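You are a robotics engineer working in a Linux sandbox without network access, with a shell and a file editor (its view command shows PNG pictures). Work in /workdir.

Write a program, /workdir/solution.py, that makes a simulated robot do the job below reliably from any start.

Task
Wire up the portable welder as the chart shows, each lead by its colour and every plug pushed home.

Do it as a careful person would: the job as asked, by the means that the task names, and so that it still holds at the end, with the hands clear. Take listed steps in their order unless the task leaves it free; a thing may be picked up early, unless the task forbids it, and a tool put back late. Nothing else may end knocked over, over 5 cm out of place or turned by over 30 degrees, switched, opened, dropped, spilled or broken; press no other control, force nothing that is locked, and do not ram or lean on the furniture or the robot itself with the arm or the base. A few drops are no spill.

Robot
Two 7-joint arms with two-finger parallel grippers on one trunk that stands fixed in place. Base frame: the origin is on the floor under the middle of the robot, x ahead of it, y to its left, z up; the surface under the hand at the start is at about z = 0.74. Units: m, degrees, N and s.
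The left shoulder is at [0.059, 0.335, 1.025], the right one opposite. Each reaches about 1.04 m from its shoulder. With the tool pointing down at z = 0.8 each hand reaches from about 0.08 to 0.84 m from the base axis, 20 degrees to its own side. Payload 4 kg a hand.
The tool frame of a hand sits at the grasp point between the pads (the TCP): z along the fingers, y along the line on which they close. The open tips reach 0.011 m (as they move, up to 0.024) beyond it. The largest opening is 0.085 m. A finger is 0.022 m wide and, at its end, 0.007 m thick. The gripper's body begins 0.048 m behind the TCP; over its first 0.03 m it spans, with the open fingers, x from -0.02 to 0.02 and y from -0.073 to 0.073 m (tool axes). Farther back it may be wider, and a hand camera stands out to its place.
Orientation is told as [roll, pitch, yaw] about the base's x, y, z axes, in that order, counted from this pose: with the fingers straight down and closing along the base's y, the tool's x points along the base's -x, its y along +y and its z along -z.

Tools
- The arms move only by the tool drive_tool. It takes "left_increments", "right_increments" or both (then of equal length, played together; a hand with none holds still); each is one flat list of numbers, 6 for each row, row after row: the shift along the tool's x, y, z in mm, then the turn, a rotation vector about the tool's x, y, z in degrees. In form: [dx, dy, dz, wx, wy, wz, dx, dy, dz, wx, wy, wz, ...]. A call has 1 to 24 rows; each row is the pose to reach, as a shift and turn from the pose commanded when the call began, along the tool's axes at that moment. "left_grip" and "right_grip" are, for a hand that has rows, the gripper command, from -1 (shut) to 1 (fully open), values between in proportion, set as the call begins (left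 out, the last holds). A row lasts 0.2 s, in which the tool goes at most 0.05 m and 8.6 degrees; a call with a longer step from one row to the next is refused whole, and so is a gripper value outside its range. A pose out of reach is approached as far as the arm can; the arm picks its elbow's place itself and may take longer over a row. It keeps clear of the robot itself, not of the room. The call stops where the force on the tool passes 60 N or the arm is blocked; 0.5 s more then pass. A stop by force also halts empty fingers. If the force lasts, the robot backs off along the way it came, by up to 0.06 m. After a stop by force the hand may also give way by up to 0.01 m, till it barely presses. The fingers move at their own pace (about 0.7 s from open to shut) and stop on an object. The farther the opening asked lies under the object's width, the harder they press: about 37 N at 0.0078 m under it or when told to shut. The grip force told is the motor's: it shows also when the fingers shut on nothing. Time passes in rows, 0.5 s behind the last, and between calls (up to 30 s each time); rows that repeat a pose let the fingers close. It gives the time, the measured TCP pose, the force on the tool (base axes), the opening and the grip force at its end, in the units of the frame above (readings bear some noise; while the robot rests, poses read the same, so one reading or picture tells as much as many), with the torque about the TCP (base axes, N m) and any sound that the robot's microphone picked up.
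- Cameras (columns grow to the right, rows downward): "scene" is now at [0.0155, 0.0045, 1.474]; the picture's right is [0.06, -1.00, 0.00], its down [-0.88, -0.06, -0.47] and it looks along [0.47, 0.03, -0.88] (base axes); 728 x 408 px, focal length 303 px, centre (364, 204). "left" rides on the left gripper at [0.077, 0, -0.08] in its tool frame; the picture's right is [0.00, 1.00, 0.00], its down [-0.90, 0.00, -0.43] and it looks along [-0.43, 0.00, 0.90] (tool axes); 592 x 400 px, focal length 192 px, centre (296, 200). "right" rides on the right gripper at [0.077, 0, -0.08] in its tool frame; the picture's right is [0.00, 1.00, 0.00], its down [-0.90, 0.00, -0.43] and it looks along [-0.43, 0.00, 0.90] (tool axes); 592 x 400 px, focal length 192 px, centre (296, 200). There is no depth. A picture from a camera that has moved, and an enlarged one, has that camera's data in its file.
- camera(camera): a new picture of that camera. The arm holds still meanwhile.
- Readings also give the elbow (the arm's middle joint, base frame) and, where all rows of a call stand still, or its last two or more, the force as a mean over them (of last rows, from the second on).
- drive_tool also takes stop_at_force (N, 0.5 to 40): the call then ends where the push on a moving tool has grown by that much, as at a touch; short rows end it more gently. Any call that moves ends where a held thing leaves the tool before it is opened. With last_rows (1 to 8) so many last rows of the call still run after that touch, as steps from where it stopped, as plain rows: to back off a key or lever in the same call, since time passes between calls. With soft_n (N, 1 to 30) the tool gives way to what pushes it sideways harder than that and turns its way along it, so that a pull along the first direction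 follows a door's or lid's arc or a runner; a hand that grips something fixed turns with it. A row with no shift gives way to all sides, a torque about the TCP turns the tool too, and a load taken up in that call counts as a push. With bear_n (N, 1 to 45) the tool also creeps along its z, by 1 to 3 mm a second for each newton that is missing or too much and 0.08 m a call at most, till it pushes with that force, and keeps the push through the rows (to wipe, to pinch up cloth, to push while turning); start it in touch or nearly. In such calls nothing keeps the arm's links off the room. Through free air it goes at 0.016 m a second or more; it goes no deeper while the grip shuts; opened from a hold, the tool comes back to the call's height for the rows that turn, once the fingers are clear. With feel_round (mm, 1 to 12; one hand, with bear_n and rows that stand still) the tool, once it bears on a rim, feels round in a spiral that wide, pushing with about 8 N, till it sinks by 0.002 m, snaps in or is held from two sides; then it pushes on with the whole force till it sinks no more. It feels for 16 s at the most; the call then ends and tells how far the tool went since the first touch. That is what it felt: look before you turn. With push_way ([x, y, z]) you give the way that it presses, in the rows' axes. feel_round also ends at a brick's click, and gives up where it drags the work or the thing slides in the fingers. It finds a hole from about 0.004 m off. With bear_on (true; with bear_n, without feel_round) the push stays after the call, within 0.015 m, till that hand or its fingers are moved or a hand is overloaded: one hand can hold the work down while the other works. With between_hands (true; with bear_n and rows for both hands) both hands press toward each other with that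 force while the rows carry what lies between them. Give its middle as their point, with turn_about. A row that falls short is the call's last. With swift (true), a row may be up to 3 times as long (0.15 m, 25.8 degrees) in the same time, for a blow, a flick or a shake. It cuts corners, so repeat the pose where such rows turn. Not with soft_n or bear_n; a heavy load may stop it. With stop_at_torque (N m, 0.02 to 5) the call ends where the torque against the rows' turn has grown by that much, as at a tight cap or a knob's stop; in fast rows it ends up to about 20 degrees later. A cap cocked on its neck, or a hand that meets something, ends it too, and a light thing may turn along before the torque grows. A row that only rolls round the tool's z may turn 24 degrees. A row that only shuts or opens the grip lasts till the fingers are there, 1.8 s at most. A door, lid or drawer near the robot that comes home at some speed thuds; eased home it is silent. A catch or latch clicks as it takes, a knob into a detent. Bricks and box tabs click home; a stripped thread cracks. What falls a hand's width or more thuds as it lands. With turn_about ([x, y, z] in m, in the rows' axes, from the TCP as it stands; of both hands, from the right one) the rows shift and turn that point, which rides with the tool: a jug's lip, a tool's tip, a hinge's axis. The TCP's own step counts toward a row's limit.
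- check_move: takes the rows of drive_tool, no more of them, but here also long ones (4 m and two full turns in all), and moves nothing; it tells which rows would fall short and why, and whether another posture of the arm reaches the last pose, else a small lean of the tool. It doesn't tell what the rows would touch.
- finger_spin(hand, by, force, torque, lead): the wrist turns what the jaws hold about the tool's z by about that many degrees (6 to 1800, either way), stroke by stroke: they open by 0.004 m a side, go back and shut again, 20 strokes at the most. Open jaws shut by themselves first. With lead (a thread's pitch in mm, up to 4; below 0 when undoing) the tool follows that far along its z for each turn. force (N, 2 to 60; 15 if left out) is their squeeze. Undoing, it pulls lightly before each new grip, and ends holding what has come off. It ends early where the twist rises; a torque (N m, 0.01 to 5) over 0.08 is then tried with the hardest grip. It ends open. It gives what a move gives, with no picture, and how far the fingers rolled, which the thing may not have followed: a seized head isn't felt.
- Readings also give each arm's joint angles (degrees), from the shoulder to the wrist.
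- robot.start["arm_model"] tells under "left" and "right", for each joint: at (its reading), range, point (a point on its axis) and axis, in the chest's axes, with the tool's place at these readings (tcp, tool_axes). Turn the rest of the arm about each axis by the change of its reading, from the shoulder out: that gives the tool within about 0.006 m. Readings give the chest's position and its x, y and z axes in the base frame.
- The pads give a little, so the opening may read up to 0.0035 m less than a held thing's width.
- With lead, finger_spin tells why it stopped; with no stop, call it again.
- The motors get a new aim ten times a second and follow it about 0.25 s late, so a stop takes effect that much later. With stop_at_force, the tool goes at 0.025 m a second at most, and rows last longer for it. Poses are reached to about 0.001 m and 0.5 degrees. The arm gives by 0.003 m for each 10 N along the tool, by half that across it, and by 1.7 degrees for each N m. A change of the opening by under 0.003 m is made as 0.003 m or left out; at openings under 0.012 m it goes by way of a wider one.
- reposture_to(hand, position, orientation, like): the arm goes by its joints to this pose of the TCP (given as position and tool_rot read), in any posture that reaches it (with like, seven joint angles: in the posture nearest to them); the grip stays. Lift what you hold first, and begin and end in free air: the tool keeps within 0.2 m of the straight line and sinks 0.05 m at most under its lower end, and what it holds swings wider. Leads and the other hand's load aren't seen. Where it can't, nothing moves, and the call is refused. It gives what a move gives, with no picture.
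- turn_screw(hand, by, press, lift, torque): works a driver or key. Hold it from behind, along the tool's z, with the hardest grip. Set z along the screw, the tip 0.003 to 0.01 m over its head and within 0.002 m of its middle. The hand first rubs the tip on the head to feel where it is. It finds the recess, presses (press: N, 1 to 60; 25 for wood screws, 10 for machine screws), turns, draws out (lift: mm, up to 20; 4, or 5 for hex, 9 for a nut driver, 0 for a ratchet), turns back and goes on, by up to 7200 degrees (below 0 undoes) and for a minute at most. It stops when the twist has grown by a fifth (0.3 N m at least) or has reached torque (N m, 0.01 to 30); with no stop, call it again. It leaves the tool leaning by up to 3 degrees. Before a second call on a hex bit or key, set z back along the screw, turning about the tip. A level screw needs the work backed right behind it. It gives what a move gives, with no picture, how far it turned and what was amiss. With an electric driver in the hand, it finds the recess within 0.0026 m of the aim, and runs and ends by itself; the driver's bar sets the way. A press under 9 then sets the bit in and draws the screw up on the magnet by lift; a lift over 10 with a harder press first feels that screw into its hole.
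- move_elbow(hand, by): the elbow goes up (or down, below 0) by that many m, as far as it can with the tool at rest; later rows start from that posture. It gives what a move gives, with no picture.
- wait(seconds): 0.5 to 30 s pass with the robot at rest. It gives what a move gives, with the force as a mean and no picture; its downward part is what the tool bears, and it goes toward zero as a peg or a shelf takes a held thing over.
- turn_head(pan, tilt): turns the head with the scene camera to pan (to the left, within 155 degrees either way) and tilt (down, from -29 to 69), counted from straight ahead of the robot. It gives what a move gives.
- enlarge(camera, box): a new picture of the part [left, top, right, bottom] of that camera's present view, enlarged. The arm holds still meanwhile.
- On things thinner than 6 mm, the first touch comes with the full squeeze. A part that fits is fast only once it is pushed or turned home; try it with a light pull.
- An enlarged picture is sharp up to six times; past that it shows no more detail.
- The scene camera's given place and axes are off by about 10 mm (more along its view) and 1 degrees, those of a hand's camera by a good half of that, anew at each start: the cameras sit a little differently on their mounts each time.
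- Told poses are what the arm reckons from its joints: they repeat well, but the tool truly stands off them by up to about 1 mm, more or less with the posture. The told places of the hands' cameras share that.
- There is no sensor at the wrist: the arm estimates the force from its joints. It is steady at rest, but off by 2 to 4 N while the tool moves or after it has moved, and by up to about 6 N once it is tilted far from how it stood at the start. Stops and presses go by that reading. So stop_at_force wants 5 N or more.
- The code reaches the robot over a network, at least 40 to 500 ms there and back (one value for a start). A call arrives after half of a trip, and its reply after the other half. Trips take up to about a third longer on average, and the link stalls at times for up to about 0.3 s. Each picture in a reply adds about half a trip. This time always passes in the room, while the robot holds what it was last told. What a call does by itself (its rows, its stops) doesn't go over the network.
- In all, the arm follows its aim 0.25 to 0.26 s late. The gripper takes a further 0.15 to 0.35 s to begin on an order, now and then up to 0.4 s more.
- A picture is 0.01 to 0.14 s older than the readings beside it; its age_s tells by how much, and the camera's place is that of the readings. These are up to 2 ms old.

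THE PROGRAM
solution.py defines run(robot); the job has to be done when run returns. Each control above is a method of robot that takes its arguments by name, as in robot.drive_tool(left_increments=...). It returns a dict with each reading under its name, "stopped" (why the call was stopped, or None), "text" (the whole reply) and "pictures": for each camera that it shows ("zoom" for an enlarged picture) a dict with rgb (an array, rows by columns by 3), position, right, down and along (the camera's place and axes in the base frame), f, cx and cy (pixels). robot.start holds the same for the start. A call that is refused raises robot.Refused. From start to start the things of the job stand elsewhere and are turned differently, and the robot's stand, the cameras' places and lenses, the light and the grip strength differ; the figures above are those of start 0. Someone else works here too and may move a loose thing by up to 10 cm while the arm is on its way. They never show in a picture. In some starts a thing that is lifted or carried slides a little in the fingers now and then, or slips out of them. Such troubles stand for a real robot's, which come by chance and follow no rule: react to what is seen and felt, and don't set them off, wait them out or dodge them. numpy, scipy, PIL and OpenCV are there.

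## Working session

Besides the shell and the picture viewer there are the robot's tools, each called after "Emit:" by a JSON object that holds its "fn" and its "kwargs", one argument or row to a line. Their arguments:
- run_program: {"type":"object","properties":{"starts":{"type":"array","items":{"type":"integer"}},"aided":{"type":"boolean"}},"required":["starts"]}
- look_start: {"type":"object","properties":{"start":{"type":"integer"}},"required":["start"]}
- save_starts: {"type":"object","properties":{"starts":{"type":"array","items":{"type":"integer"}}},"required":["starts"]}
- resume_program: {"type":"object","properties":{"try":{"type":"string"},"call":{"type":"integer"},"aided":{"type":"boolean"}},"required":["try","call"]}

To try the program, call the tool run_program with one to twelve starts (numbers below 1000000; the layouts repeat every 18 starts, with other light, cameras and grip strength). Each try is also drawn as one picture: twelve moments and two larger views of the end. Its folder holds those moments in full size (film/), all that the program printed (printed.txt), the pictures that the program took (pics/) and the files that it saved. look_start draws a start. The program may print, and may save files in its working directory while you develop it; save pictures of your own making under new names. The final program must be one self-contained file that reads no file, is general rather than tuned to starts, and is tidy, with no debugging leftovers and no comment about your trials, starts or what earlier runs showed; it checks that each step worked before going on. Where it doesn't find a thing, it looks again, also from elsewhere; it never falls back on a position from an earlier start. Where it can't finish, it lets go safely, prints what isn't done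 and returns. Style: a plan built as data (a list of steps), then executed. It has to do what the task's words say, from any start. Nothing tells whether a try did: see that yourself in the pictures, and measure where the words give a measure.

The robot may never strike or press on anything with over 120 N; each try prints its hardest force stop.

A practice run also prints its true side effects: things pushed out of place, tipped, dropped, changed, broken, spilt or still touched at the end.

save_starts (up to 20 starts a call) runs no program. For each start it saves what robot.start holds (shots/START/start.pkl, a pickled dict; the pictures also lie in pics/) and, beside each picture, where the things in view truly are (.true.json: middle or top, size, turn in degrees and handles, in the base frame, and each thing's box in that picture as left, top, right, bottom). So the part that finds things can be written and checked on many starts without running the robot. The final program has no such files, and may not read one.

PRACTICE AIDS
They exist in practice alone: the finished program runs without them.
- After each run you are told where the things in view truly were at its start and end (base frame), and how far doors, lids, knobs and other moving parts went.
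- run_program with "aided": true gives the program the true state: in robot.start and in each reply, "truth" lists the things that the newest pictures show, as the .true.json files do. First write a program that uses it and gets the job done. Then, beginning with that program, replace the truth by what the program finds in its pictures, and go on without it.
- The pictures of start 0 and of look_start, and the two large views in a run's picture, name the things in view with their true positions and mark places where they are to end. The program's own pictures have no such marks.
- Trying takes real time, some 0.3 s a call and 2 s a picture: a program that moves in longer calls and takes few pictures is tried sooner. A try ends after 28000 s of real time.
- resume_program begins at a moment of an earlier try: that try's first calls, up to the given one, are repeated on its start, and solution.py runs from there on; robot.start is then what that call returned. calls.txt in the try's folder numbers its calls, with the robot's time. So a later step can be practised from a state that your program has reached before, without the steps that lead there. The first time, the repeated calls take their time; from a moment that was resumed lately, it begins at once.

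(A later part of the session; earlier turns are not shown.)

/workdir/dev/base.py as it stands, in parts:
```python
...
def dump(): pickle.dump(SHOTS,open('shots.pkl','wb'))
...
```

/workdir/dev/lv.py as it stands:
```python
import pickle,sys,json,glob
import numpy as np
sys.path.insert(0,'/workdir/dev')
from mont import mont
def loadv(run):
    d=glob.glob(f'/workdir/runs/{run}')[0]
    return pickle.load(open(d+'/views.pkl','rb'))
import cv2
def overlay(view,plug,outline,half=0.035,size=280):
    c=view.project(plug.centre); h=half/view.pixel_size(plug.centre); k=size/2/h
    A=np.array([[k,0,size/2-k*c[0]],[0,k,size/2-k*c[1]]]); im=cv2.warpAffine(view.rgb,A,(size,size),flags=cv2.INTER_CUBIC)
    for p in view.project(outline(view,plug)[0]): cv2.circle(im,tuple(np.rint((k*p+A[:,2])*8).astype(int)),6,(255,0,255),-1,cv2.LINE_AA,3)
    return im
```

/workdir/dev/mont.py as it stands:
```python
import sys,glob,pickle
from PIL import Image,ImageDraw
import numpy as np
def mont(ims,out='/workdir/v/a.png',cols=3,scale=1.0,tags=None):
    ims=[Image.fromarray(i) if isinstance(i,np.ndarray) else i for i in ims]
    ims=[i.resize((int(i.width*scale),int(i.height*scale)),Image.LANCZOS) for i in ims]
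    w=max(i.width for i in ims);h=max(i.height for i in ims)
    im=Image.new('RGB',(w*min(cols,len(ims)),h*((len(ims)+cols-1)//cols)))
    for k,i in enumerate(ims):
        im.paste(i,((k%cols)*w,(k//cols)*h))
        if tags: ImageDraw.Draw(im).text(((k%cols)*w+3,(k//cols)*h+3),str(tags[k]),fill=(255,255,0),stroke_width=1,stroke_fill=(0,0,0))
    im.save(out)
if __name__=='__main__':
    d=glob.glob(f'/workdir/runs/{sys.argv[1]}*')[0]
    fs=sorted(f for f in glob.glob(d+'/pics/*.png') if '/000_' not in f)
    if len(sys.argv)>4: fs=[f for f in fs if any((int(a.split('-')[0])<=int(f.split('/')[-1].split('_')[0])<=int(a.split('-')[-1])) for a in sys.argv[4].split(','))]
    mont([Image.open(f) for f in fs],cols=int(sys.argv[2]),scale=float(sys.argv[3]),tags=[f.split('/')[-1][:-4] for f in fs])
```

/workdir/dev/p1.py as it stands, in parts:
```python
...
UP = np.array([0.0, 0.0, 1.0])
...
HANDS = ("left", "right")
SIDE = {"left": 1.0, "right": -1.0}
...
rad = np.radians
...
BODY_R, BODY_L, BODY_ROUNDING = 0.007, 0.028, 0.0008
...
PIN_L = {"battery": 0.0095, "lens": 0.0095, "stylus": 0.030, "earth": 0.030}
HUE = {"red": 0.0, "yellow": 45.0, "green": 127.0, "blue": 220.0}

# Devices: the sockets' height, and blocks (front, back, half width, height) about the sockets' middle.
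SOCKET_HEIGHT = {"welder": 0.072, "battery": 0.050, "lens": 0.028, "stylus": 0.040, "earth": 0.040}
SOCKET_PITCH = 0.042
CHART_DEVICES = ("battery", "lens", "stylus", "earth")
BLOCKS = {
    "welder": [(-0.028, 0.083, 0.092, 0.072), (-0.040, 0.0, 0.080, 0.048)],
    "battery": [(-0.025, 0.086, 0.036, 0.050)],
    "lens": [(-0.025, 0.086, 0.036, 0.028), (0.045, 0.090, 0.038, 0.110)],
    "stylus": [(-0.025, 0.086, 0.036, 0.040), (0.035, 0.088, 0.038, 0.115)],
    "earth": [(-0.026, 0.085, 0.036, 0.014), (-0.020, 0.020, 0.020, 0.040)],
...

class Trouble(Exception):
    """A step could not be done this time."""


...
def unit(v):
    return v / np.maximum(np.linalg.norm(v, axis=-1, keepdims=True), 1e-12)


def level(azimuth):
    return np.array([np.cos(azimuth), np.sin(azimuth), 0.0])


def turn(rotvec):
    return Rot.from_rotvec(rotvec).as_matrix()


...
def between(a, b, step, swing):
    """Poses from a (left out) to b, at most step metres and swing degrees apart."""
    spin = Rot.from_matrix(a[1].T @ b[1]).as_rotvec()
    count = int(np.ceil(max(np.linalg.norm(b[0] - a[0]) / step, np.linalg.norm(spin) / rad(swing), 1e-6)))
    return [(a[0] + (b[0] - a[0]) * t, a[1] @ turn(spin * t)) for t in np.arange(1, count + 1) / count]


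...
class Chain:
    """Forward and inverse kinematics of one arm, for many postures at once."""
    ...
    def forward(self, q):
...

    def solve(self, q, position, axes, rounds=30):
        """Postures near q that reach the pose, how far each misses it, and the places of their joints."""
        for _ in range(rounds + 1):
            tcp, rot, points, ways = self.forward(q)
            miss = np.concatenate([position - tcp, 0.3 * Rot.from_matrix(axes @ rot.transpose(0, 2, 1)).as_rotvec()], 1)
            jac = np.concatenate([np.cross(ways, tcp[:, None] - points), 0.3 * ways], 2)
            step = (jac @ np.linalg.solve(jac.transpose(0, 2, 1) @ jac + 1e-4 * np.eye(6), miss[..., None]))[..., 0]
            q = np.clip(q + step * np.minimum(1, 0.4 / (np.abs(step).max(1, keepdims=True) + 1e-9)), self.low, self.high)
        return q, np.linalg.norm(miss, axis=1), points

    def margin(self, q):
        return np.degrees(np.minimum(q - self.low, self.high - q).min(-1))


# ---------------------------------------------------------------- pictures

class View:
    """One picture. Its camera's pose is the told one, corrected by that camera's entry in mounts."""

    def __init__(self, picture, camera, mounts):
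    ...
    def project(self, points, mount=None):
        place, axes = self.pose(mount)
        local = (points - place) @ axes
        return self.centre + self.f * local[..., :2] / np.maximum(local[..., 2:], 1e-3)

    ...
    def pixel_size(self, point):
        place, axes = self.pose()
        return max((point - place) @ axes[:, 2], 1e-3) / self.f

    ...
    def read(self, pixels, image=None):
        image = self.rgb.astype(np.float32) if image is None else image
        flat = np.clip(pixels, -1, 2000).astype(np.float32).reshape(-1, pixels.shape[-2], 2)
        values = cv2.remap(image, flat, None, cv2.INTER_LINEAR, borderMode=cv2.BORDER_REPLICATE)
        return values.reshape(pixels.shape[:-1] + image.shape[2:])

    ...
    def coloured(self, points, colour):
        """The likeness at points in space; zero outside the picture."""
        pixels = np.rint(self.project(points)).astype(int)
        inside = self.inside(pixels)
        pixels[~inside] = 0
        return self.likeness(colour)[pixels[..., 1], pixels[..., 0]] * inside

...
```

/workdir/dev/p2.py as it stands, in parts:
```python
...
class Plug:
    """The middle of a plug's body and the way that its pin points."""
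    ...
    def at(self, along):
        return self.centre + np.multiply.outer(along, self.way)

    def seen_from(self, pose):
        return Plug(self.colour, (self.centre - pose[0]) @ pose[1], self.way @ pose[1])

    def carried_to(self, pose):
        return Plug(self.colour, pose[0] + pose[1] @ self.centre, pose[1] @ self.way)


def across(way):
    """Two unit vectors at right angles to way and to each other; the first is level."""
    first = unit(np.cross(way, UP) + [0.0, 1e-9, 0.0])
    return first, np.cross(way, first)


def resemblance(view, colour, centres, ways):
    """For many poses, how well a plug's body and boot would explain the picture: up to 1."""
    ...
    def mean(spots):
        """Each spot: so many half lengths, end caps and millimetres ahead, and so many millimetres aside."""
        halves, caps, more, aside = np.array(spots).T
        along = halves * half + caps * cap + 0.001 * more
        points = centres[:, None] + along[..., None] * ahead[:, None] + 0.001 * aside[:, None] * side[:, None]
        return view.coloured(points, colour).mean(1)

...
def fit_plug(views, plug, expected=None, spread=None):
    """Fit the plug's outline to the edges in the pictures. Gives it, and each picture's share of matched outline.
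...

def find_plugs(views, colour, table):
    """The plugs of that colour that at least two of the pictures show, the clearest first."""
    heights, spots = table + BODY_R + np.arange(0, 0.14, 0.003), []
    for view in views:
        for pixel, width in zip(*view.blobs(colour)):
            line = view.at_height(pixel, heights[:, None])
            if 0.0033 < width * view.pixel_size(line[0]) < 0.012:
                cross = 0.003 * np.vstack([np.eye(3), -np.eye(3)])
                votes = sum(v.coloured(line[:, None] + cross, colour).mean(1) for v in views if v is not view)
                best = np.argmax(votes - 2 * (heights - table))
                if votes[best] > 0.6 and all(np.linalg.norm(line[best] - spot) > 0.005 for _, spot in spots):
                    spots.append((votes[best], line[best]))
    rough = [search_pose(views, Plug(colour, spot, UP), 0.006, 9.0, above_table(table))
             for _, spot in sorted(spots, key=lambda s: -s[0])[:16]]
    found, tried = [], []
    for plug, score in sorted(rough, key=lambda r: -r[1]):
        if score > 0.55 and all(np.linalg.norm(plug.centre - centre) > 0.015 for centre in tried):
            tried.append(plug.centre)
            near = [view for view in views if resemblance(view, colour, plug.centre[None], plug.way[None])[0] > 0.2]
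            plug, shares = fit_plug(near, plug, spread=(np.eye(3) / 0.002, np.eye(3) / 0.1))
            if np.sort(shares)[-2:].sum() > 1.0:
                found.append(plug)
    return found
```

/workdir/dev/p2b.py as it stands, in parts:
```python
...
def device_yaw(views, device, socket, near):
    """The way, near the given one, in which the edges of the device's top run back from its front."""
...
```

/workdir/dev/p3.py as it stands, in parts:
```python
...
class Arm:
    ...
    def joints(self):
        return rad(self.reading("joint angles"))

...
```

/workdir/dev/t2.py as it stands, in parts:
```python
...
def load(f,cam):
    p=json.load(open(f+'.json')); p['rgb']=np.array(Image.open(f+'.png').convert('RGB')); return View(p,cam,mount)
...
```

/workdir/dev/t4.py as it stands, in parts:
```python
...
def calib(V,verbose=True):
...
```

```bash
cd /workdir/dev; python3 - <<'E'
s=open('p1.py').read()
s=s.replace('''SOCKET_HEIGHT = {"welder": 0.072, "battery": 0.050, "lens": 0.028, "stylus": 0.040, "earth": 0.040}''','''SOCKET_HEIGHT = {"welder": 0.0728, "battery": 0.0497, "lens": 0.0288, "stylus": 0.0408, "earth": 0.0408}''')
s=s.replace('''(-0.040, 0.0, 0.080, 0.048)],''','''(-0.040, 0.0, 0.080, 0.048), (0.135, 0.30, 0.22, 0.27)],''')
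s=s.replace('''# Devices: the sockets' height, and blocks (front, back, half width, height) about the sockets' middle.
''','''# Devices: the sockets' height, and blocks (front, back, half width, height) about the sockets' middle.
# The welder's last block is the chart that stands behind it.
''')
s=s.replace('''

class Trouble''','''
# The hand, in its tool frame: how far the pads reach and half their width; the arm's resting posture.
PAD_END, PAD_HALF = 0.024, 0.011
PARKED = rad([-36, 10, 0, 90, -8, 85, -52])


class Trouble''',1)
open('p1.py','w').write(s)
s=open('p2.py').read()
s=s.replace('''            near = [view for view in views if resemblance(view, colour, plug.centre[None], plug.way[None])[0] > 0.2]
            plug, shares = fit_plug(near, plug, spread=(np.eye(3) / 0.002, np.eye(3) / 0.1))
            if np.sort(shares)[-2:].sum() > 1.0:
                found.append(plug)
''','''            near = [view for view in views if resemblance(view, colour, plug.centre[None], plug.way[None])[0] > 0.2
                    and not any(in_line(view, plug, other) for other in found)]
            plug, shares = fit_plug(near, plug, spread=(np.eye(3) / 0.002, np.eye(3) / 0.1))
            if np.sort(shares)[-2:].sum() > 1.0:
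                found.append(plug)
''')
s=s.replace('''def find_plugs(''','''def in_line(view, a, b):
    return np.linalg.norm(view.project(a.centre) - view.project(b.centre)) * view.pixel_size(a.centre) < 0.009


def find_plugs(''')
open('p2.py','w').write(s)
E
cat >> p2b.py <<'E'


class Bench:
    """What is known of the table and of the things on it. A socket is named (device, number from the left)."""

    def __init__(self, table, sockets, yaws):
        self.table, self.sockets, self.yaws = table, sockets, yaws
        self.filled, self.loose = {}, []

    def middle(self, device):
        return np.mean([place for (name, _), place in self.sockets.items() if name == device], axis=0)

    def seated(self, socket, colour):
        return Plug(colour, self.sockets[socket] + UP * BODY_L / 2, -UP)

    def room(self, points, but=None):
        """How far the points are from the devices, the chart and the plugs other than but."""
        room = np.full(points.shape[:-1], np.inf)
        for device, blocks in BLOCKS.items():
            local = (points - np.r_[self.middle(device)[:2], self.table]) @ turn(UP * self.yaws[device])
            for front, back, half, height in blocks:
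                out = np.abs(local - [(front + back) / 2, 0, 0]) - [(back - front) / 2, half, height]
                room = np.minimum(room, np.linalg.norm(np.maximum(out, 0), axis=-1) + np.minimum(out.max(-1), 0))
        for plug in [self.seated(*item) for item in self.filled.items()] + [p for p in self.loose if p is not but]:
            along = np.clip((points - plug.centre) @ plug.way, -0.016, 0.016)
            room = np.minimum(room, np.linalg.norm(points - plug.at(along), axis=-1) - BODY_R)
        return room
E
cat > p4.py <<'E'


# ---------------------------------------------------------------- planning

def hand_balls(opening):
    """Balls that cover the hand in its tool frame: their middles and radii. The first 12 are the fingers."""
    w = opening / 2
    fours = [(0.007, w + 0.0035, 0.020, 0.004), (0.005, w + 0.0065, 0.009, 0.007), (0.005, w + 0.008, -0.004, 0.008),
             (0.008, w + 0.018, -0.022, 0.012), (0.005, w + 0.028, -0.043, 0.015), (0.004, 0.048, -0.066, 0.016)]
    balls = [(a * x, b * y, z, r) for x, y, z, r in fours for a in (-1, 1) for b in (-1, 1)]
    balls += [(x, b * y, z, r) for b in (-1, 1)
              for x, y, z, r in ((-0.04, 0.012, -0.102, 0.016), (-0.04, 0.012, -0.125, 0.016), (0.055, 0.025, -0.16, 0.025))]
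    balls += [(0.075, 0, -0.095, 0.024), (0, 0, -0.09, 0.04)] + [(0, 0, z, 0.047) for z in (-0.13, -0.18, -0.23, -0.28)]
    return np.array(balls)[:, :3], np.array(balls)[:, 3]


def hand_room(bench, poses, opening, but=None):
    """The least gap, over the poses, between the hand and the things on the bench."""
    middles, radii = hand_balls(opening)
    points = np.array([position + middles @ axes.T for position, axes in poses])
    return min((bench.room(points, but) - radii).min(), (points[:, 12:, 2] - radii[12:]).min() - bench.table)


def backed_off(pose, by):
    return pose[0] - by * pose[1][:, 2], pose[1]


def raised(pose, by):
    return pose[0] + by * UP, pose[1]


@dataclass
class Grasp:
    """How the open hand stands round a plug before it shuts."""
    plug: Plug
    style: tuple
    pose: tuple
    opening: float
    cost: float


def make_grasp(bench, plug, style, views=()):
    """The grasp of that style, or None if it has no room.

    A style is the angle from the fingers to the pin, the roll round the plug's axis and the opening.
    """
    slant, roll, opening = rad(style[0]), rad(style[1]), style[2]
    first, second = across(plug.way)
    inward = np.cos(roll) * second + np.sin(roll) * first
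    x, z = np.cos(slant) * inward - np.sin(slant) * plug.way, np.sin(slant) * inward + np.cos(slant) * plug.way
    axes = np.stack([x, np.cross(z, x), z], 1)
    tips = np.array([(a * PAD_HALF, b * (opening / 2 + 0.007), PAD_END) for a in (-1, 1) for b in (-1, 1)]) @ axes.T
    if z[2] > -0.25:
        return None
    position = plug.at(0.007 - tips[0] @ plug.way) + inward * (0.010 - tips[2] @ inward)
    sunk = bench.table + 0.0008 - (position + tips)[:, 2].min()
    lift = max(sunk, 0) / max(-inward[2], 0.05)
    pose = (position - inward * lift, axes)
    room = hand_room(bench, [backed_off(pose, by) for by in (0, 0.015, 0.03, 0.06)], opening, plug)
    if lift > 0.007 or room < 0.002:
        return None
    cost = (abs(style[0] - 70) / 25 + abs(style[1]) / 30 + (0.03 - opening) * 60 + max(lift - 0.004, 0) * 500
            + max(0.01 - room, 0) * 150 + 3 * cord_under_fingers(views, plug, pose, opening, bench.table))
    return Grasp(plug, style, pose, opening, cost)


def cord_under_fingers(views, plug, pose, opening, table):
    """From 0 to 1, how sure it is that a cord lies where the fingers come down and close."""
    if not views:
        return 0.0
    spots = np.array([(x, b * y, PAD_END) for x in np.linspace(-PAD_HALF, PAD_HALF, 9) for b in (-1, 1)
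                      for y in np.arange(0.009, opening / 2 + 0.008, 0.0015)]) @ pose[1].T + pose[0]
    spots = spots[spots[:, 2] < table + 0.012]
    spots[:, 2] = table + 0.003
    seen = [np.sort([view.coloured(spots, colour) for view in views], axis=0)[max(len(views) - 2, 0)]
            for colour in HUE if colour != plug.colour]
    return min(np.sum(seen) / 5, 1.0)


def grasps_for(bench, plug, views):
    styles = product((70, 78, 60, 50), (0, 8, -8, 16, -16, 30, -30, 50, -50, 75, -75), (0.03, 0.022))
    grasps = (make_grasp(bench, plug, style, views) for style in styles)
    return sorted((g for g in grasps if g), key=lambda g: g.cost)


def upright(axes, held):
    """The least turn of the tool that points the held plug straight down."""
    way = axes @ held.way
    return unit(np.cross(way, -UP)) * np.arccos(np.clip(-way[2], -1, 1))


def holding(held, centre, axes):
    """The tool's pose with these axes that has the held plug's middle at centre."""
    return centre - axes @ held.centre, axes


def carry_poses(bench, start, held, socket, pin, style):
    """The way from start to a lookout beside the socket, and on from there until the plug is home.

    A style is the azimuth in which the fingers point at the end, the whole turns added and the extra height.
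    """
    heading, turns, extra = style
    pitch, place = upright(start[1], held), bench.sockets[socket]
    fingers = turn(pitch) @ start[1][:, 2]
    yaw = (heading - np.arctan2(fingers[1], fingers[0]) + np.pi) % (2 * np.pi) - np.pi
    yaw -= turns * 2 * np.pi * np.sign(yaw)
    begin, over = held.carried_to(start).centre, place + UP * (BODY_L / 2 + pin + 0.025)
    lookout = over - 0.05 * level(heading) + 0.03 * np.sign(begin[1] - place[1]) * level(heading + np.pi / 2)
    lookout[2] = max(lookout[2], bench.table + 0.10) + extra / 2
    poses = [holding(held, begin + t * (lookout - begin) + UP * extra * np.sin(np.pi * t),
                     turn(UP * yaw * t) @ turn(pitch * t) @ start[1]) for t in np.linspace(0, 1, 17)[1:]]
    return poses + [holding(held, centre, poses[-1][1]) for centre in (over, place + UP * BODY_L / 2)]


def carry_options(bench, start, held, socket, pin, turns=(0, 1)):
    """The ways to the socket on which the hand and the plug meet nothing: a list of (cost, style, poses)."""
    options = []
    for offset, whole in product((0, 12, -12, 24, -24, 38, -38, 55, -55), turns):
        for extra in (0.0, 0.04, 0.09):
            style = (bench.yaws[socket[0]] + rad(offset), whole, extra)
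            poses = carry_poses(bench, start, held, socket, pin, style)
            tips = np.array([held.carried_to(pose).at(BODY_L / 2 + pin) for pose in poses[:-1]])
            passing = min(hand_room(bench, poses[2:-1], 0.014), bench.room(tips).min())
            if passing > 0.012:
                room = hand_room(bench, [backed_off(poses[-1], by) for by in (0, 0.02, 0.05)], 0.024)
                if room > 0.001:
                    cost = abs(offset) / 60 + 1.5 * whole + 8 * extra + max(0.004 - room, 0) * 200
                    options.append((cost, style, poses))
                break
    return options


def strain(arm, bench, postures, routes):
    """Follow routes of equal length, each from its own posture. Gives a cost for each, infinite where one fails."""
    positions, axes = (np.array([[pose[k] for pose in route] for route in routes]) for k in (0, 1))
    q, cost, other = postures, np.zeros(len(routes)), np.array([0.06, -0.335 * arm.side])
    for step in range(positions.shape[1]):
        last, (q, miss, joints) = q, arm.chain.solve(q, positions[:, step], axes[:, step], rounds=4)
        limbs = np.concatenate([np.linspace(joints[:, a], joints[:, b], 4, axis=1) for a, b in ((2, 3), (3, 5), (5, 6))], 1)
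        gaps = [np.linalg.norm(limbs[..., :2], axis=-1) - 0.10, bench.room(limbs) - 0.06, limbs[..., 2] - bench.table - 0.06,
                np.linalg.norm(limbs[..., :2] - other, axis=-1) - 0.12]
        gap, margin = np.min(gaps, axis=(0, 2)), arm.chain.margin(q)
        here = (np.maximum(18 - margin, 0) / 8 + np.maximum(0.05 - gap, 0) * 30
                + np.maximum(np.degrees(np.abs(q - last)).max(1) - 45, 0) / 20 + np.maximum(1.15 - joints[:, 3, 2], 0) * 5)
        cost = np.maximum(cost, np.where((miss > 0.003) | (margin < 3) | (gap < 0), np.inf, here))
    return cost


def entry_pose(bench, grasp):
    """High over the plug, where the arm may change its posture freely."""
    position, axes = backed_off(grasp.pose, 0.06)
    return np.array([min(position[0], bench.middle("welder")[0] - 0.05), position[1], bench.table + 0.33]), axes


def postures_at(arm, pose):
    """A few elbow-up postures in which the arm reaches the pose."""
    bearing = np.degrees(np.arctan2(pose[0][1] - 0.335 * arm.side, pose[0][0] - 0.06))
    seeds = rad([[-bearing - swivel / 2, 25, swivel, 90, 0, 70, roll]
                 for swivel in (-110, -75, -40, 0, 40, 75, 110) for roll in (-120, 0, 120)])
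    q, miss, _ = arm.chain.solve(seeds, *pose)
    kept = []
    for posture in q[(miss < 0.001) & (arm.chain.margin(q) > 5)]:
        if all(np.abs(posture - other).max() > rad(15) for other in kept):
            kept.append(posture)
    return kept


@dataclass
class Route:
    """One arm's whole way with one plug, from the entry pose on."""
    cost: float
    arm: object
    posture: np.ndarray
    grasp: Grasp
    poses: list


def routes_for(arms, bench, grasp, socket, pin):
    entry, lifted = entry_pose(bench, grasp), raised(grasp.pose, LIFT)
    picking = between(entry, backed_off(grasp.pose, 0.06), 0.1, 90) + [grasp.pose, lifted]
    options = carry_options(bench, lifted, grasp.plug.seen_from(grasp.pose), socket, pin)
    routes = []
    for arm in arms:
        tried = [Route(grasp.cost + cost, arm, posture, grasp, picking + poses)
                 for posture in postures_at(arm, entry) for cost, _, poses in options]
        if tried:
            for route, cost in zip(tried, strain(arm, bench, np.array([r.posture for r in tried]), [r.poses for r in tried])):
                route.cost += cost
            routes += [route for route in tried if np.isfinite(route.cost)]
    return routes
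E
sed -i 's/^PARKED = /LIFT = 0.09\nPARKED = /' p1.py
cat > t6.py <<'E'
from lv import *
import time
exec(open('p1.py').read()+open('p2.py').read()+open('p2b.py').read()+open('p4.py').read())
class A:
    def __init__(s,name,st): s.name=name; s.side=SIDE[name]; s.chain=Chain(st['arm_model'][name],np.array(st['chest position']))
def bench_of(s):
    exec(open('t4.py').read().split("if __name__")[0].split('\n',3)[3],globals())
    import os
    f=f'/tmp/bench{s}.pkl'
    if os.path.exists(f): d=pickle.load(open(f,'rb'))
    else:
        V=loadv(f'008_start{s}'); M,vs,pts=calib(V,False)
        wy=np.arctan2(*(pts[0]-pts[3])[1::-1])-np.pi/2
        S={('welder',i):pts[i] for i in range(4)}; S.update({(n,0):pts[4+k] for k,n in enumerate(PIN_L)})
        Y={n:device_yaw(vs,n,S[n,0],wy) for n in PIN_L}; Y['welder']=wy; table=pts[:4,2].mean()-.0728
        L=[(p.colour,p.centre,p.way) for c in HUE for p in find_plugs([vs[0],vs[3],vs[4]],c,table)]
        d=(table,S,Y,L); pickle.dump(d,open(f,'wb'))
    b=Bench(*d[:3]); b.loose=[Plug(*x) for x in d[3]]; return b
CH={'blue':(0,'lens'),'yellow':(1,'battery'),'green':(2,'earth'),'red':(3,'stylus')}
if __name__=='__main__':
  for s in (0,7,9,13,15,17):
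    b=bench_of(s); st=pickle.load(open(f'../shots/{s}/start.pkl','rb')); arms=[A(h,st) for h in HANDS]; t=time.time()
    print(s,len(b.loose),b.middle('welder').round(2),round(np.degrees(b.yaws['welder'])))
    for p in b.loose:
        G=grasps_for(b,p,[]); o=f"  {p.colour[0]} {len(G):2d}"
        if G:
            o+=f" {G[0].style} {G[0].cost:.1f}"
            for so in (('welder',CH[p.colour][0]),(CH[p.colour][1],0)):
                R=sorted(routes_for(arms,b,G[0],so,PIN_L[CH[p.colour][1]]),key=lambda r:r.cost)
                o+=f" | {so[0][:4]} {len(R):3d}"
                if R: z=R[0].poses[-1][1][:,2]; o+=f" {R[0].arm.name[0]} {R[0].cost-G[0].cost:.1f} hd {np.degrees(np.arctan2(z[1],z[0])):.0f}"
        print(o)
    print('  t',round(time.time()-t,1))
E
python3 t6.py
```

```text
0 8 [0.46 0.02 0.81] -3
  r  8 (70, 0, 0.03) 0.7 | weld   1 l 2.7 hd 52 | styl   1 r 2.5 hd 63
  r 16 (70, 0, 0.03) 0.6 | weld   6 l 1.4 hd 9 | styl   3 l 1.2 hd 8
  y 24 (70, 0, 0.03) 0.3 | weld   0 | batt   0
  y 24 (70, 0, 0.03) 0.3 | weld   1 l 2.7 hd 52 | batt   1 l 2.7 hd 61
  g 24 (70, 0, 0.03) 0.5 | weld   0 | eart   0
  g 24 (70, 0, 0.022) 0.5 | weld  10 r 1.6 hd -27 | eart   2 r 3.3 hd -49
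  b 18 (70, 0, 0.03) 0.5 | weld   8 r 0.3 hd -15 | lens   6 r 0.9 hd -4
  b  2 (78, 8, 0.03) 3.0 | weld   4 r 0.9 hd -15 | lens   3 r 1.6 hd -4
  t 3.0
7 8 [0.45 0.02 0.81] -2
  r  8 (70, -8, 0.022) 2.4 | weld   4 l 1.6 hd 10 | styl   3 l 1.6 hd 3
  r 24 (70, 0, 0.022) 0.5 | weld   1 l 2.8 hd 53 | styl   0
  y 24 (70, 0, 0.03) 0.4 | weld   1 l 2.8 hd 53 | batt   0
  y 24 (70, 0, 0.03) 0.5 | weld   1 l 2.1 hd 53 | batt   0
  g  4 (70, -8, 0.022) 2.4 | weld  14 r 1.0 hd -26 | eart   0
  g  4 (70, 8, 0.022) 2.6 | weld   0 | eart   0
  b 24 (70, 0, 0.022) 0.5 | weld   7 r 0.4 hd -14 | lens   4 r 1.1 hd 3
  b  0
  t 3.1
9 8 [0.48 0.03 0.81] 3
  r 24 (70, 0, 0.03) 0.5 | weld   0 | styl   0
  r 24 (70, 0, 0.022) 0.5 | weld   0 | styl   0
  y 24 (70, 0, 0.022) 0.5 | weld   0 | batt   0
  y 24 (70, 0, 0.022) 0.5 | weld   0 | batt   0
  g 24 (70, 0, 0.03) 0.4 | weld  16 r 0.6 hd -35 | eart  16 l 0.2 hd -18
  g  4 (70, 8, 0.022) 2.2 | weld  13 l 0.6 hd 27 | eart  21 l 0.3 hd -18
  b 24 (70, 0, 0.03) 0.0 | weld  10 r 0.8 hd -9 | lens   7 r 0.6 hd 4
  b  1 (78, 8, 0.03) 2.9 | weld   6 r 1.1 hd -21 | lens   6 r 1.6 hd -8
  t 3.8
13 8 [0.51 0.02 0.81] -6
  r  5 (70, -8, 0.022) 2.3 | weld   7 l 0.9 hd 6 | styl   5 l 0.0 hd -5
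  r 24 (70, 0, 0.022) 0.5 | weld   7 l 0.8 hd 6 | styl   5 l 0.0 hd -5
  y 24 (70, 0, 0.03) 0.5 | weld   6 l 2.0 hd 6 | batt   4 r 0.9 hd 46
  y 24 (70, 0, 0.03) 0.5 | weld   0 | batt   1 r 0.9 hd 46
  g 24 (70, 0, 0.022) 0.5 | weld   7 l 0.9 hd 18 | eart  10 l 0.6 hd -5
  g 24 (70, 0, 0.022) 0.5 | weld  10 l 0.7 hd 6 | eart  10 l 0.4 hd -17
  b 24 (70, 0, 0.022) 0.5 | weld  13 r 0.2 hd -18 | lens   8 r 0.2 hd -1
  b  9 (70, 8, 0.022) 1.7 | weld  18 r 0.4 hd -18 | lens  12 r 0.2 hd -1
  t 3.6
15 8 [ 0.46 -0.03  0.81] 2
  r  0
  r 18 (70, 0, 0.022) 0.5 | weld   5 l 1.0 hd 14 | styl   3 l 0.8 hd -1
  y 24 (70, 0, 0.03) 0.5 | weld   4 r 1.2 hd -53 | batt   3 r 0.5 hd 13
  y 24 (70, 0, 0.03) 0.5 | weld   1 l 2.2 hd 57 | batt   1 l 3.7 hd -66
  g 24 (70, 0, 0.022) 0.5 | weld   0 | eart   0
  g 24 (70, 0, 0.022) 0.5 | weld   0 | eart   0
  b  2 (78, 8, 0.03) 2.9 | weld   6 r 1.4 hd -22 | lens   1 r 1.7 hd -9
  b 24 (70, 0, 0.03) 0.5 | weld   9 r 1.1 hd -22 | lens   1 r 0.9 hd -9
  t 3.0
17 8 [0.47 0.12 0.81] 5
  r 16 (70, 0, 0.03) 0.6 | weld   1 l 2.2 hd 43 | styl   2 l 3.3 hd 59
  r 10 (70, 0, 0.03) 0.7 | weld   2 l 1.7 hd 43 | styl   4 l 1.6 hd 16
  y 24 (70, 0, 0.03) 0.5 | weld   1 l 2.1 hd 60 | batt   3 l 2.2 hd 69
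  y 16 (70, 0, 0.022) 0.5 | weld   0 | batt   0
  g 24 (70, 0, 0.03) 0.5 | weld  11 l 0.7 hd 43 | eart   8 l 1.2 hd -24
  g 24 (70, 0, 0.03) 0.5 | weld  13 r 0.5 hd -7 | eart   9 l 1.0 hd -12
  b  8 (78, 0, 0.022) 1.9 | weld   5 l 2.0 hd 60 | lens   0
  b 24 (70, 0, 0.022) 0.7 | weld  15 r 0.2 hd 5 | lens   6 r 1.0 hd 26
  t 3.3
```

```bash
cd /workdir/dev; cat > t7.py <<'E'
exec(open('t6.py').read().split("if __name__=='__main__':\n  for s")[0])
s=int(sys.argv[1]); k=int(sys.argv[2]); h=sys.argv[3]; dev=int(sys.argv[4])
b=bench_of(s); st=pickle.load(open(f'../shots/{s}/start.pkl','rb')); arm=A(h,st); p=b.loose[k]
g=grasps_for(b,p,[])[0]; so=(('welder',CH[p.colour][0]),(CH[p.colour][1],0))[dev]; pin=PIN_L[CH[p.colour][1]]
print(p,b.sockets[so])
entry, lifted = entry_pose(b, g), raised(g.pose, LIFT)
picking = between(entry, backed_off(g.pose, 0.06), 0.1, 90) + [g.pose, lifted]
options = carry_options(b, lifted, g.plug.seen_from(g.pose), so, pin); print([(round(np.degrees(o[1][0])),)+o[1][1:] for o in options])
o=[o for o in options if o[1][1]==0][int(sys.argv[5]) if len(sys.argv)>5 else 0]
for q0 in postures_at(arm,entry):
    q=q0[None]; msg='ok'
    for i,(P,R) in enumerate(picking+o[2]):
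        q,miss,j=arm.chain.solve(q,P,R,4)
        limbs = np.concatenate([np.linspace(j[:, a], j[:, c], 4, axis=1) for a, c in ((2, 3), (3, 5), (5, 6))], 1)
        gaps=np.min([np.linalg.norm(limbs[..., :2], axis=-1) - 0.10, b.room(limbs) - 0.06, limbs[..., 2] - b.table - 0.06,np.linalg.norm(limbs[..., :2] - [0.06,-.335*arm.side], axis=-1) - 0.12],axis=(1,2))
        if miss[0]>.003 or arm.chain.margin(q)[0]<3 or gaps.min()<0: msg=f'fail {i}/{len(picking)} {gaps.round(2)} elbow {j[0,3].round(2)} wrist {j[0,5].round(2)}'; break
    print(np.degrees(q0).round().astype(int),np.degrees(q[0]).round().astype(int),msg)
E
python3 t7.py 9 0 left 1; python3 t7.py 9 2 right 1;  python3 t7.py 15 4 left 1
```

```text
Plug(colour='red', centre=array([0.34376626, 0.1295185 , 0.74690771]), way=array([-0.00376103, -0.9995497 , -0.02977013])) [ 0.44152541 -0.13467485  0.7806853 ]
[(10, 0, 0.0), (10, 1, 0.0), (22, 0, 0.0), (22, 1, 0.0), (-2, 0, 0.0), (-2, 1, 0.0), (34, 0, 0.0), (34, 1, 0.0), (-14, 0, 0.0), (-14, 1, 0.0), (48, 0, 0.0), (48, 1, 0.0), (-28, 0, 0.0), (-28, 1, 0.0), (65, 0, 0.0), (65, 1, 0.0), (-45, 0, 0.0), (-45, 1, 0.0)]
[ -47   45 -115  105   35   79 -162] [ -34   55  -78  132   67   41 -175] fail 2/5 [0.3  0.13 0.16 0.49] elbow [0.34 0.53 1.27] wrist [0.34 0.26 1.12]
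[ -23   69 -138  106   55  108  167] [   3   83 -109  109   76  109  175] fail 8/5 [0.25 0.1  0.2  0.36] elbow [0.48 0.32 1.08] wrist [0.35 0.05 1.17]
[ -2  -1 -16 106 -19  71 -98] [  84   47   10   92   43   65 -134] fail 16/5 [-0.    0.16  0.16  0.07] elbow [0.1  0.02 1.31] wrist [ 0.17 -0.17  1.07]
[ 15  -1   1 107 -19  71 -99] [  86   44   24   94   22   58 -120] fail 14/5 [-0.01  0.15  0.18  0.13] elbow [0.09 0.04 1.33] wrist [ 0.22 -0.15  1.11]
[ 33  -2  18 107 -18  71 -99] [  86   42   30   95   13   57 -114] fail 13/5 [-0.    0.15  0.19  0.16] elbow [0.09 0.05 1.34] wrist [ 0.25 -0.13  1.13]
[  53   -3   37  107  -17   71 -100] [  89   42   41   98   -2   55 -103] fail 12/5 [-0.02  0.15  0.19  0.2 ] elbow [0.07 0.05 1.33] wrist [ 0.27 -0.1   1.14]
[ 82  44 123 108 -50 110 -49] [ 89  64  98 117 -65  87 -46] fail 7/5 [-0.02  0.15  0.2   0.16] elbow [ 0.08 -0.05  1.2 ] wrist [0.36 0.1  1.17]
Plug(colour='yellow', centre=array([0.3072092 , 0.19375225, 0.74719442]), way=array([ 0.42642693, -0.90386993, -0.03433979])) [0.51378599 0.28535822 0.78804487]
[(0, 0, 0.0), (0, 1, 0.0), (12, 0, 0.0), (12, 1, 0.0), (-12, 0, 0.0), (-12, 1, 0.0), (24, 0, 0.0), (24, 1, 0.0), (-24, 0, 0.0), (-24, 1, 0.0), (-38, 0, 0.0), (-38, 1, 0.0), (-55, 0, 0.0), (-55, 1, 0.0)]
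Plug(colour='green', centre=array([ 0.24073261, -0.15682327,  0.74753927]), way=array([ 0.01135108,  0.99993343, -0.00207058])) [ 0.47260907 -0.28632957  0.78061406]
[(-7, 0, 0.0), (-7, 1, 0.0), (5, 0, 0.0), (5, 1, 0.0), (-19, 0, 0.0), (-19, 1, 0.0), (17, 0, 0.0), (17, 1, 0.0), (-31, 0, 0.0), (-31, 1, 0.0), (31, 0, 0.0), (31, 1, 0.0), (-45, 0, 0.04), (-45, 1, 0.04), (48, 0, 0.0), (48, 1, 0.0)]
```

```bash
cd /workdir/dev; python3 - <<'E'
s=open('p1.py').read()
a=s.index('    def solve(self'); b=s.index('    def margin')
s=s[:a]+'''    def solve(self, q, position, axes, rounds=30):
        """Postures near q that reach the pose, how far each misses it, and the places of their joints.

        Like the robot, it takes the shortest way and swings the elbow only to keep it off the trunk.
        """
        for _ in range(rounds + 1):
            tcp, rot, points, ways = self.forward(q)
            miss = np.concatenate([position - tcp, 0.3 * Rot.from_matrix(axes @ rot.transpose(0, 2, 1)).as_rotvec()], 1)
            jac = np.concatenate([np.cross(ways, tcp[:, None] - points), 0.3 * ways], 2)
            inverse = jac @ np.linalg.inv(jac.transpose(0, 2, 1) @ jac + 1e-4 * np.eye(6))
            step, elbow = (inverse @ miss[..., None])[..., 0], points[:, 3] * [1, 1, 0]
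            outward = (np.cross(ways, points[:, 3:4] - points) @ unit(elbow)[..., None])[..., 0] * (np.arange(7) < 3)
            swing = outward - (inverse @ (jac.transpose(0, 2, 1) @ outward[..., None]))[..., 0]
            lack = np.maximum(TRUNK_GAP - np.linalg.norm(elbow, axis=1) - (outward * step).sum(1), 0)
            step += swing * (lack / ((swing * outward).sum(1) + 1e-3))[:, None]
            q = np.clip(q + step * np.minimum(1, 0.4 / (np.abs(step).max(1, keepdims=True) + 1e-9)), self.low, self.high)
        return q, np.linalg.norm(miss, axis=1), points

'''+s[b:]
s=s.replace('LIFT = 0.09\n','LIFT = 0.09\nTRUNK_GAP = 0.12\n')
open('p1.py','w').write(s)
s=open('p4.py').read()
a=s.index('def entry_pose'); b=s.index('def postures_at')
s=s[:a]+'''def entry_pose(arm, bench, grasp):
    """High over the plug, or as near to that as the arm easily reaches: there it may change its posture."""
    position, axes = backed_off(grasp.pose, 0.06)
    position = np.array([min(position[0], bench.middle("welder")[0] - 0.05), position[1], bench.table + 0.33])
    wrist = position - WRIST * axes[:, 2] - arm.shoulder
    reach = np.sqrt(0.68 ** 2 - wrist[2] ** 2)
    return position - unit(wrist * [1, 1, 0]) * max(np.linalg.norm(wrist[:2]) - reach, 0), axes


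'''+s[b:]
s=s.replace("np.arctan2(pose[0][1] - 0.335 * arm.side, pose[0][0] - 0.06)","np.arctan2(*(pose[0] - arm.shoulder)[1::-1])")
s=s.replace("np.array([0.06, -0.335 * arm.side])","arm.shoulder[:2] * [1, -1]")
s=s.replace('''    entry, lifted = entry_pose(bench, grasp), raised(grasp.pose, LIFT)
    picking = between(entry, backed_off(grasp.pose, 0.06), 0.1, 90) + [grasp.pose, lifted]
''','''    lifted = raised(grasp.pose, LIFT)
''')
s=s.replace('''    for arm in arms:
        tried =''','''    for arm in arms:
        entry = entry_pose(arm, bench, grasp)
        picking = between(entry, backed_off(grasp.pose, 0.06), 0.1, 90) + [grasp.pose, lifted]
        tried =''')
s=s.replace("np.linalg.norm(limbs[..., :2], axis=-1) - 0.10,","np.linalg.norm(limbs[..., :2], axis=-1) - 0.08,")
open('p4.py','w').write(s)
E
sed -i 's/^LIFT = 0.09/LIFT = 0.09\nWRIST = 0.31/' p1.py
sed -i "s/s.side=SIDE\[name\];/s.side=SIDE[name]; s.shoulder=np.array([.059,.335*s.side,1.025]);/" t6.py; sed -i 's/entry_pose(b, g)/entry_pose(arm,b, g)/; s/- 0.10, b.room/- 0.08, b.room/' t7.py; python3 t6.py
```

```text
0 8 [0.46 0.02 0.81] -3
  r  8 (70, 0, 0.03) 0.7 | weld   8 r 1.0 hd -41 | styl   4 l 1.7 hd 8
  r 16 (70, 0, 0.03) 0.6 | weld  13 l 1.2 hd -3 | styl   9 l 1.1 hd 8
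  y 24 (70, 0, 0.03) 0.3 | weld   0 | batt   1 r 2.0 hd 61
  y 24 (70, 0, 0.03) 0.3 | weld   3 l 2.2 hd 21 | batt   1 l 2.7 hd 61
  g 24 (70, 0, 0.03) 0.5 | weld   9 l 1.1 hd 35 | eart   7 l 0.7 hd -32
  g 24 (70, 0, 0.022) 0.5 | weld  27 l 0.9 hd 35 | eart  10 l 0.7 hd -18
  b 18 (70, 0, 0.03) 0.5 | weld  20 r 0.3 hd -15 | lens  14 r 0.9 hd -4
  b  2 (78, 8, 0.03) 3.0 | weld  25 r 0.8 hd -15 | lens  12 r 1.6 hd -4
  t 4.1
7 8 [0.45 0.02 0.81] -2
  r  8 (70, -8, 0.022) 2.4 | weld  17 r 0.9 hd -40 | styl  10 l 1.4 hd 3
  r 24 (70, 0, 0.022) 0.5 | weld  16 l 1.3 hd 22 | styl  12 l 1.1 hd 3
  y 24 (70, 0, 0.03) 0.4 | weld   3 l 2.3 hd 22 | batt   0
  y 24 (70, 0, 0.03) 0.5 | weld  12 l 1.5 hd 36 | batt   0
  g  4 (70, -8, 0.022) 2.4 | weld  19 r 0.7 hd -26 | eart   0
  g  4 (70, 8, 0.022) 2.6 | weld   8 l 1.2 hd 22 | eart   4 l 0.3 hd -7
  b 24 (70, 0, 0.022) 0.5 | weld  20 r 0.2 hd -14 | lens  16 r 0.8 hd 3
  b  0
  t 3.8
9 8 [0.48 0.03 0.81] 3
  r 24 (70, 0, 0.03) 0.5 | weld  13 l 1.1 hd 15 | styl   8 l 0.9 hd 10
  r 24 (70, 0, 0.022) 0.5 | weld  16 l 0.7 hd 15 | styl  10 l 0.4 hd 10
  y 24 (70, 0, 0.022) 0.5 | weld   5 r 0.5 hd 3 | batt   3 r 0.9 hd 24
  y 24 (70, 0, 0.022) 0.5 | weld   0 | batt   0
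  g 24 (70, 0, 0.03) 0.4 | weld  20 r 0.6 hd -35 | eart  21 l 0.2 hd -18
  g  4 (70, 8, 0.022) 2.2 | weld  21 l 0.6 hd 27 | eart  20 l 0.3 hd -18
  b 24 (70, 0, 0.03) 0.0 | weld  32 r 0.8 hd -9 | lens  15 r 0.6 hd 4
  b  1 (78, 8, 0.03) 2.9 | weld  15 r 1.1 hd -21 | lens   6 r 1.6 hd -8
  t 4.2
13 8 [0.51 0.02 0.81] -6
  r  5 (70, -8, 0.022) 2.3 | weld  29 l 0.7 hd 18 | styl  27 l 0.0 hd -5
  r 24 (70, 0, 0.022) 0.5 | weld  25 l 0.7 hd 18 | styl  25 l 0.0 hd -5
  y 24 (70, 0, 0.03) 0.5 | weld  16 r 0.5 hd -6 | batt   6 r 0.9 hd 46
  y 24 (70, 0, 0.03) 0.5 | weld   5 r 0.7 hd -30 | batt   3 r 0.9 hd 15
  g 24 (70, 0, 0.022) 0.5 | weld  27 l 0.6 hd 32 | eart  23 l 0.4 hd -17
  g 24 (70, 0, 0.022) 0.5 | weld  22 l 0.7 hd 18 | eart  14 l 0.4 hd -17
  b 24 (70, 0, 0.022) 0.5 | weld  32 r 0.2 hd -18 | lens  16 r 0.2 hd -1
  b  9 (70, 8, 0.022) 1.7 | weld  39 r 0.4 hd -18 | lens  20 r 0.2 hd -1
  t 4.1
15 8 [ 0.46 -0.03  0.81] 2
  r  0
  r 18 (70, 0, 0.022) 0.5 | weld  23 l 0.5 hd 14 | styl  13 l 0.3 hd -1
  y 24 (70, 0, 0.03) 0.5 | weld  15 r 0.8 hd -36 | batt   3 r 0.5 hd 13
  y 24 (70, 0, 0.03) 0.5 | weld  20 r 1.0 hd -36 | batt   2 r 1.2 hd 13
  g 24 (70, 0, 0.022) 0.5 | weld   5 l 1.1 hd -10 | eart   3 l 0.7 hd -31
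  g 24 (70, 0, 0.022) 0.5 | weld  15 l 0.8 hd 14 | eart  11 l 0.6 hd -19
  b  2 (78, 8, 0.03) 2.9 | weld  29 l 0.8 hd 40 | lens   5 r 1.6 hd -9
  b 24 (70, 0, 0.03) 0.5 | weld  33 l 1.1 hd 2 | lens  16 r 0.9 hd -9
  t 4.3
17 8 [0.47 0.12 0.81] 5
  r 16 (70, 0, 0.03) 0.6 | weld   8 l 2.0 hd 29 | styl  16 l 1.8 hd 16
  r 10 (70, 0, 0.03) 0.7 | weld   9 l 1.1 hd 29 | styl  19 l 1.1 hd 28
  y 24 (70, 0, 0.03) 0.5 | weld   8 l 1.8 hd 43 | batt   5 l 2.2 hd 69
  y 16 (70, 0, 0.022) 0.5 | weld   0 | batt   0
  g 24 (70, 0, 0.03) 0.5 | weld  17 l 0.7 hd 43 | eart  18 l 0.5 hd -12
  g 24 (70, 0, 0.03) 0.5 | weld  22 r 0.5 hd -7 | eart  18 l 0.3 hd -12
  b  8 (78, 0, 0.022) 1.9 | weld  11 r 1.3 hd 5 | lens   2 r 1.6 hd 14
  b 24 (70, 0, 0.022) 0.7 | weld  17 r 0.4 hd 5 | lens   6 r 1.3 hd 14
  t 3.9
```

```bash
cd /workdir/dev; python3 t7.py 7 2 right 1; python3 t7.py 9 3 right 1;  python3 t7.py 17 3 right 1; python3 t7.py 7 4 left 1
```

```text
Plug(colour='yellow', centre=array([0.28084703, 0.19141045, 0.74753045]), way=array([-0.28964914, -0.95638234, -0.03789725])) [0.49333994 0.28246145 0.78990797]
[(-7, 0, 0.0), (-7, 1, 0.0), (5, 0, 0.0), (5, 1, 0.0), (-19, 0, 0.0), (-19, 1, 0.0), (17, 0, 0.0), (17, 1, 0.0), (-31, 0, 0.0), (-31, 1, 0.0), (-45, 0, 0.0), (-45, 1, 0.0), (-62, 0, 0.0), (-62, 1, 0.0)]
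[-109  -40 -166   47   -5  111   13] [-104  -46 -175   92   66   35 -110] fail 15/5 [0.04 0.15 0.16 0.09] elbow [ 0.12 -0.03  1.32] wrist [0.19 0.17 1.09]
[-125  -42  152   48   18  112   -3] [-116  -40  175   91   33   31  -59] fail 12/5 [0.1  0.17 0.19 0.13] elbow [ 0.16 -0.08  1.35] wrist [0.23 0.15 1.14]
Plug(colour='yellow', centre=array([0.2707408 , 0.17632046, 0.74686734]), way=array([ 0.39501333, -0.91710666, -0.05366423])) [0.51378599 0.28535822 0.78804487]
[(0, 0, 0.0), (0, 1, 0.0), (12, 0, 0.0), (12, 1, 0.0), (-12, 0, 0.0), (-12, 1, 0.0), (24, 0, 0.0), (24, 1, 0.0), (-24, 0, 0.0), (-24, 1, 0.0), (-38, 0, 0.0), (-38, 1, 0.0), (-55, 0, 0.0), (-55, 1, 0.0)]
[-115  -41  160   48   23  107   36] [-124  -38  175   97   11   19  -12] fail 12/5 [0.14 0.16 0.19 0.19] elbow [ 0.19 -0.11  1.36] wrist [0.28 0.1  1.14]
Plug(colour='yellow', centre=array([0.25545903, 0.16930401, 0.74703115]), way=array([-0.39558443, -0.91818796,  0.02106744])) [0.42967809 0.37498224 0.78987224]
[(14, 0, 0.0), (14, 1, 0.0), (26, 0, 0.0), (26, 1, 0.0), (2, 0, 0.0), (2, 1, 0.0), (38, 0, 0.0), (38, 1, 0.0), (-10, 0, 0.0), (-10, 1, 0.0), (52, 0, 0.0), (52, 1, 0.0), (-24, 0, 0.0), (-24, 1, 0.0), (69, 0, 0.0), (69, 1, 0.09), (-41, 0, 0.0), (-41, 1, 0.0)]
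Plug(colour='green', centre=array([ 0.277545  , -0.09377535,  0.74809306]), way=array([-0.3817956 ,  0.92419802, -0.00949417])) [ 0.49905574 -0.24006628  0.78107499]
[(-7, 0, 0.0), (-7, 1, 0.0), (5, 0, 0.0), (5, 1, 0.0), (-19, 0, 0.04), (-19, 1, 0.04), (17, 0, 0.0), (17, 1, 0.0), (31, 0, 0.0), (31, 1, 0.0), (48, 0, 0.0), (48, 1, 0.0)]
```

```bash
cd /workdir/dev; python3 - <<'E'
s=open('p4.py').read()
a=s.index('def entry_pose'); b=s.index('def postures_at')
s=s[:a]+'''def entry_pose(arm, bench, grasp):
    """High over the plug, or as near to that as the arm easily reaches: there it may change its posture."""
    position, axes = backed_off(grasp.pose, 0.06)
    position = np.array([min(position[0], bench.middle("welder")[0] - 0.05), position[1], bench.table + 0.32])
    away = (position - arm.shoulder) * [1, 1, 0]
    position -= unit(away) * max(np.linalg.norm(away) - 0.56, 0)
    return position, turn(upright(axes[:, 2])) @ axes


'''+s[b:]
s=s.replace('''def upright(axes, held):
    """The least turn of the tool that points the held plug straight down."""
    way = axes @ held.way
''','''def upright(way):
    """The least turn that points way straight down."""
''').replace("upright(start[1], held)","upright(start[1] @ held.way)")
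open('p4.py','w').write(s)
E
python3 t6.py | cut -c1-100 | grep -v "^  [rb]"; python3 t7.py 7 2 right 1
```

```text
0 8 [0.46 0.02 0.81] -3
  y 24 (70, 0, 0.03) 0.3 | weld  15 r 0.6 hd -15 | batt  11 r 0.5 hd 18
  y 24 (70, 0, 0.03) 0.3 | weld  21 r 1.3 hd 9 | batt  12 r 1.5 hd 30
  g 24 (70, 0, 0.03) 0.5 | weld  22 l 0.8 hd 21 | eart  21 l 0.6 hd -6
  g 24 (70, 0, 0.022) 0.5 | weld  36 l 0.8 hd 21 | eart  21 l 0.6 hd -6
  t 5.4
7 8 [0.45 0.02 0.81] -2
  y 24 (70, 0, 0.03) 0.4 | weld  13 r 0.7 hd -14 | batt   4 r 0.8 hd 17
  y 24 (70, 0, 0.03) 0.5 | weld  31 l 1.5 hd 36 | batt   6 r 1.5 hd 5
  g  4 (70, -8, 0.022) 2.4 | weld  38 r 0.6 hd -26 | eart  10 l 0.3 hd -7
  g  4 (70, 8, 0.022) 2.6 | weld  29 l 1.0 hd 22 | eart  14 l 0.0 hd -7
  t 4.7
9 8 [0.48 0.03 0.81] 3
  y 24 (70, 0, 0.022) 0.5 | weld  13 r 0.5 hd 3 | batt   8 r 0.7 hd 24
  y 24 (70, 0, 0.022) 0.5 | weld  15 r 0.6 hd 3 | batt   8 r 0.7 hd 24
  g 24 (70, 0, 0.03) 0.4 | weld  17 l 0.6 hd 41 | eart  24 l 0.2 hd -18
  g  4 (70, 8, 0.022) 2.2 | weld  20 l 0.6 hd 41 | eart  23 l 0.2 hd -18
  t 5.1
13 8 [0.51 0.02 0.81] -6
  y 24 (70, 0, 0.03) 0.5 | weld  20 r 0.5 hd -6 | batt  11 r 0.9 hd 29
  y 24 (70, 0, 0.03) 0.5 | weld  11 r 0.4 hd -6 | batt   8 r 0.9 hd 15
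  g 24 (70, 0, 0.022) 0.5 | weld  33 l 0.6 hd 32 | eart  29 l 0.4 hd -17
  g 24 (70, 0, 0.022) 0.5 | weld  31 l 0.6 hd 32 | eart  29 l 0.4 hd -17
  t 5.2
15 8 [ 0.46 -0.03  0.81] 2
  y 24 (70, 0, 0.03) 0.5 | weld  28 r 0.8 hd -36 | batt   7 r 0.6 hd 13
  y 24 (70, 0, 0.03) 0.5 | weld  25 r 0.8 hd -36 | batt   6 r 0.5 hd 13
  g 24 (70, 0, 0.022) 0.5 | weld  20 l 0.8 hd 14 | eart  18 l 0.5 hd -19
  g 24 (70, 0, 0.022) 0.5 | weld  26 l 0.7 hd 2 | eart  19 l 0.5 hd -19
  t 4.8
17 8 [0.47 0.12 0.81] 5
  y 24 (70, 0, 0.03) 0.5 | weld  23 r 0.6 hd 5 | batt  16 r 0.8 hd 38
  y 16 (70, 0, 0.022) 0.5 | weld   7 r 0.6 hd 5 | batt   7 r 1.1 hd 38
  g 24 (70, 0, 0.03) 0.5 | weld  17 l 0.8 hd 43 | eart  27 l 0.2 hd 0
  g 24 (70, 0, 0.03) 0.5 | weld  24 r 0.5 hd -7 | eart  34 l 0.3 hd 0
  t 5.0
Plug(colour='yellow', centre=array([0.28084703, 0.19141045, 0.74753045]), way=array([-0.28964914, -0.95638234, -0.03789725])) [0.49333994 0.28246145 0.78990797]
[(-7, 0, 0.0), (-7, 1, 0.0), (5, 0, 0.0), (5, 1, 0.0), (-19, 0, 0.0), (-19, 1, 0.0), (17, 0, 0.0), (17, 1, 0.0), (-31, 0, 0.0), (-31, 1, 0.0), (-45, 0, 0.0), (-45, 1, 0.0), (-62, 0, 0.0), (-62, 1, 0.0)]
[ 42  53 -80  54  54 105 -24] [  67   70  -35   71  100   90 -132] fail 19/5 [ 0.12  0.11  0.11 -0.02] elbow [0.22 0.03 1.18] wrist [0.13 0.26 0.99]
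[ 47  42 -50  54  31  95 -12] [  83   64   -1   72   76   69 -131] fail 19/5 [ 0.03  0.11  0.11 -0.02] elbow [0.11 0.04 1.21] wrist [0.13 0.26 0.99]
[-103  -37 -153   55  -16   92   18] [-104  -46 -175   92   66   35 -110] fail 15/5 [0.04 0.15 0.16 0.09] elbow [ 0.12 -0.03  1.32] wrist [0.19 0.17 1.09]
[-125  -36  158   56   13   90    0] [-118  -41  175   88   21   35  -42] fail 11/5 [0.11 0.16 0.19 0.15] elbow [ 0.17 -0.08  1.34] wrist [0.26 0.15 1.15]
```

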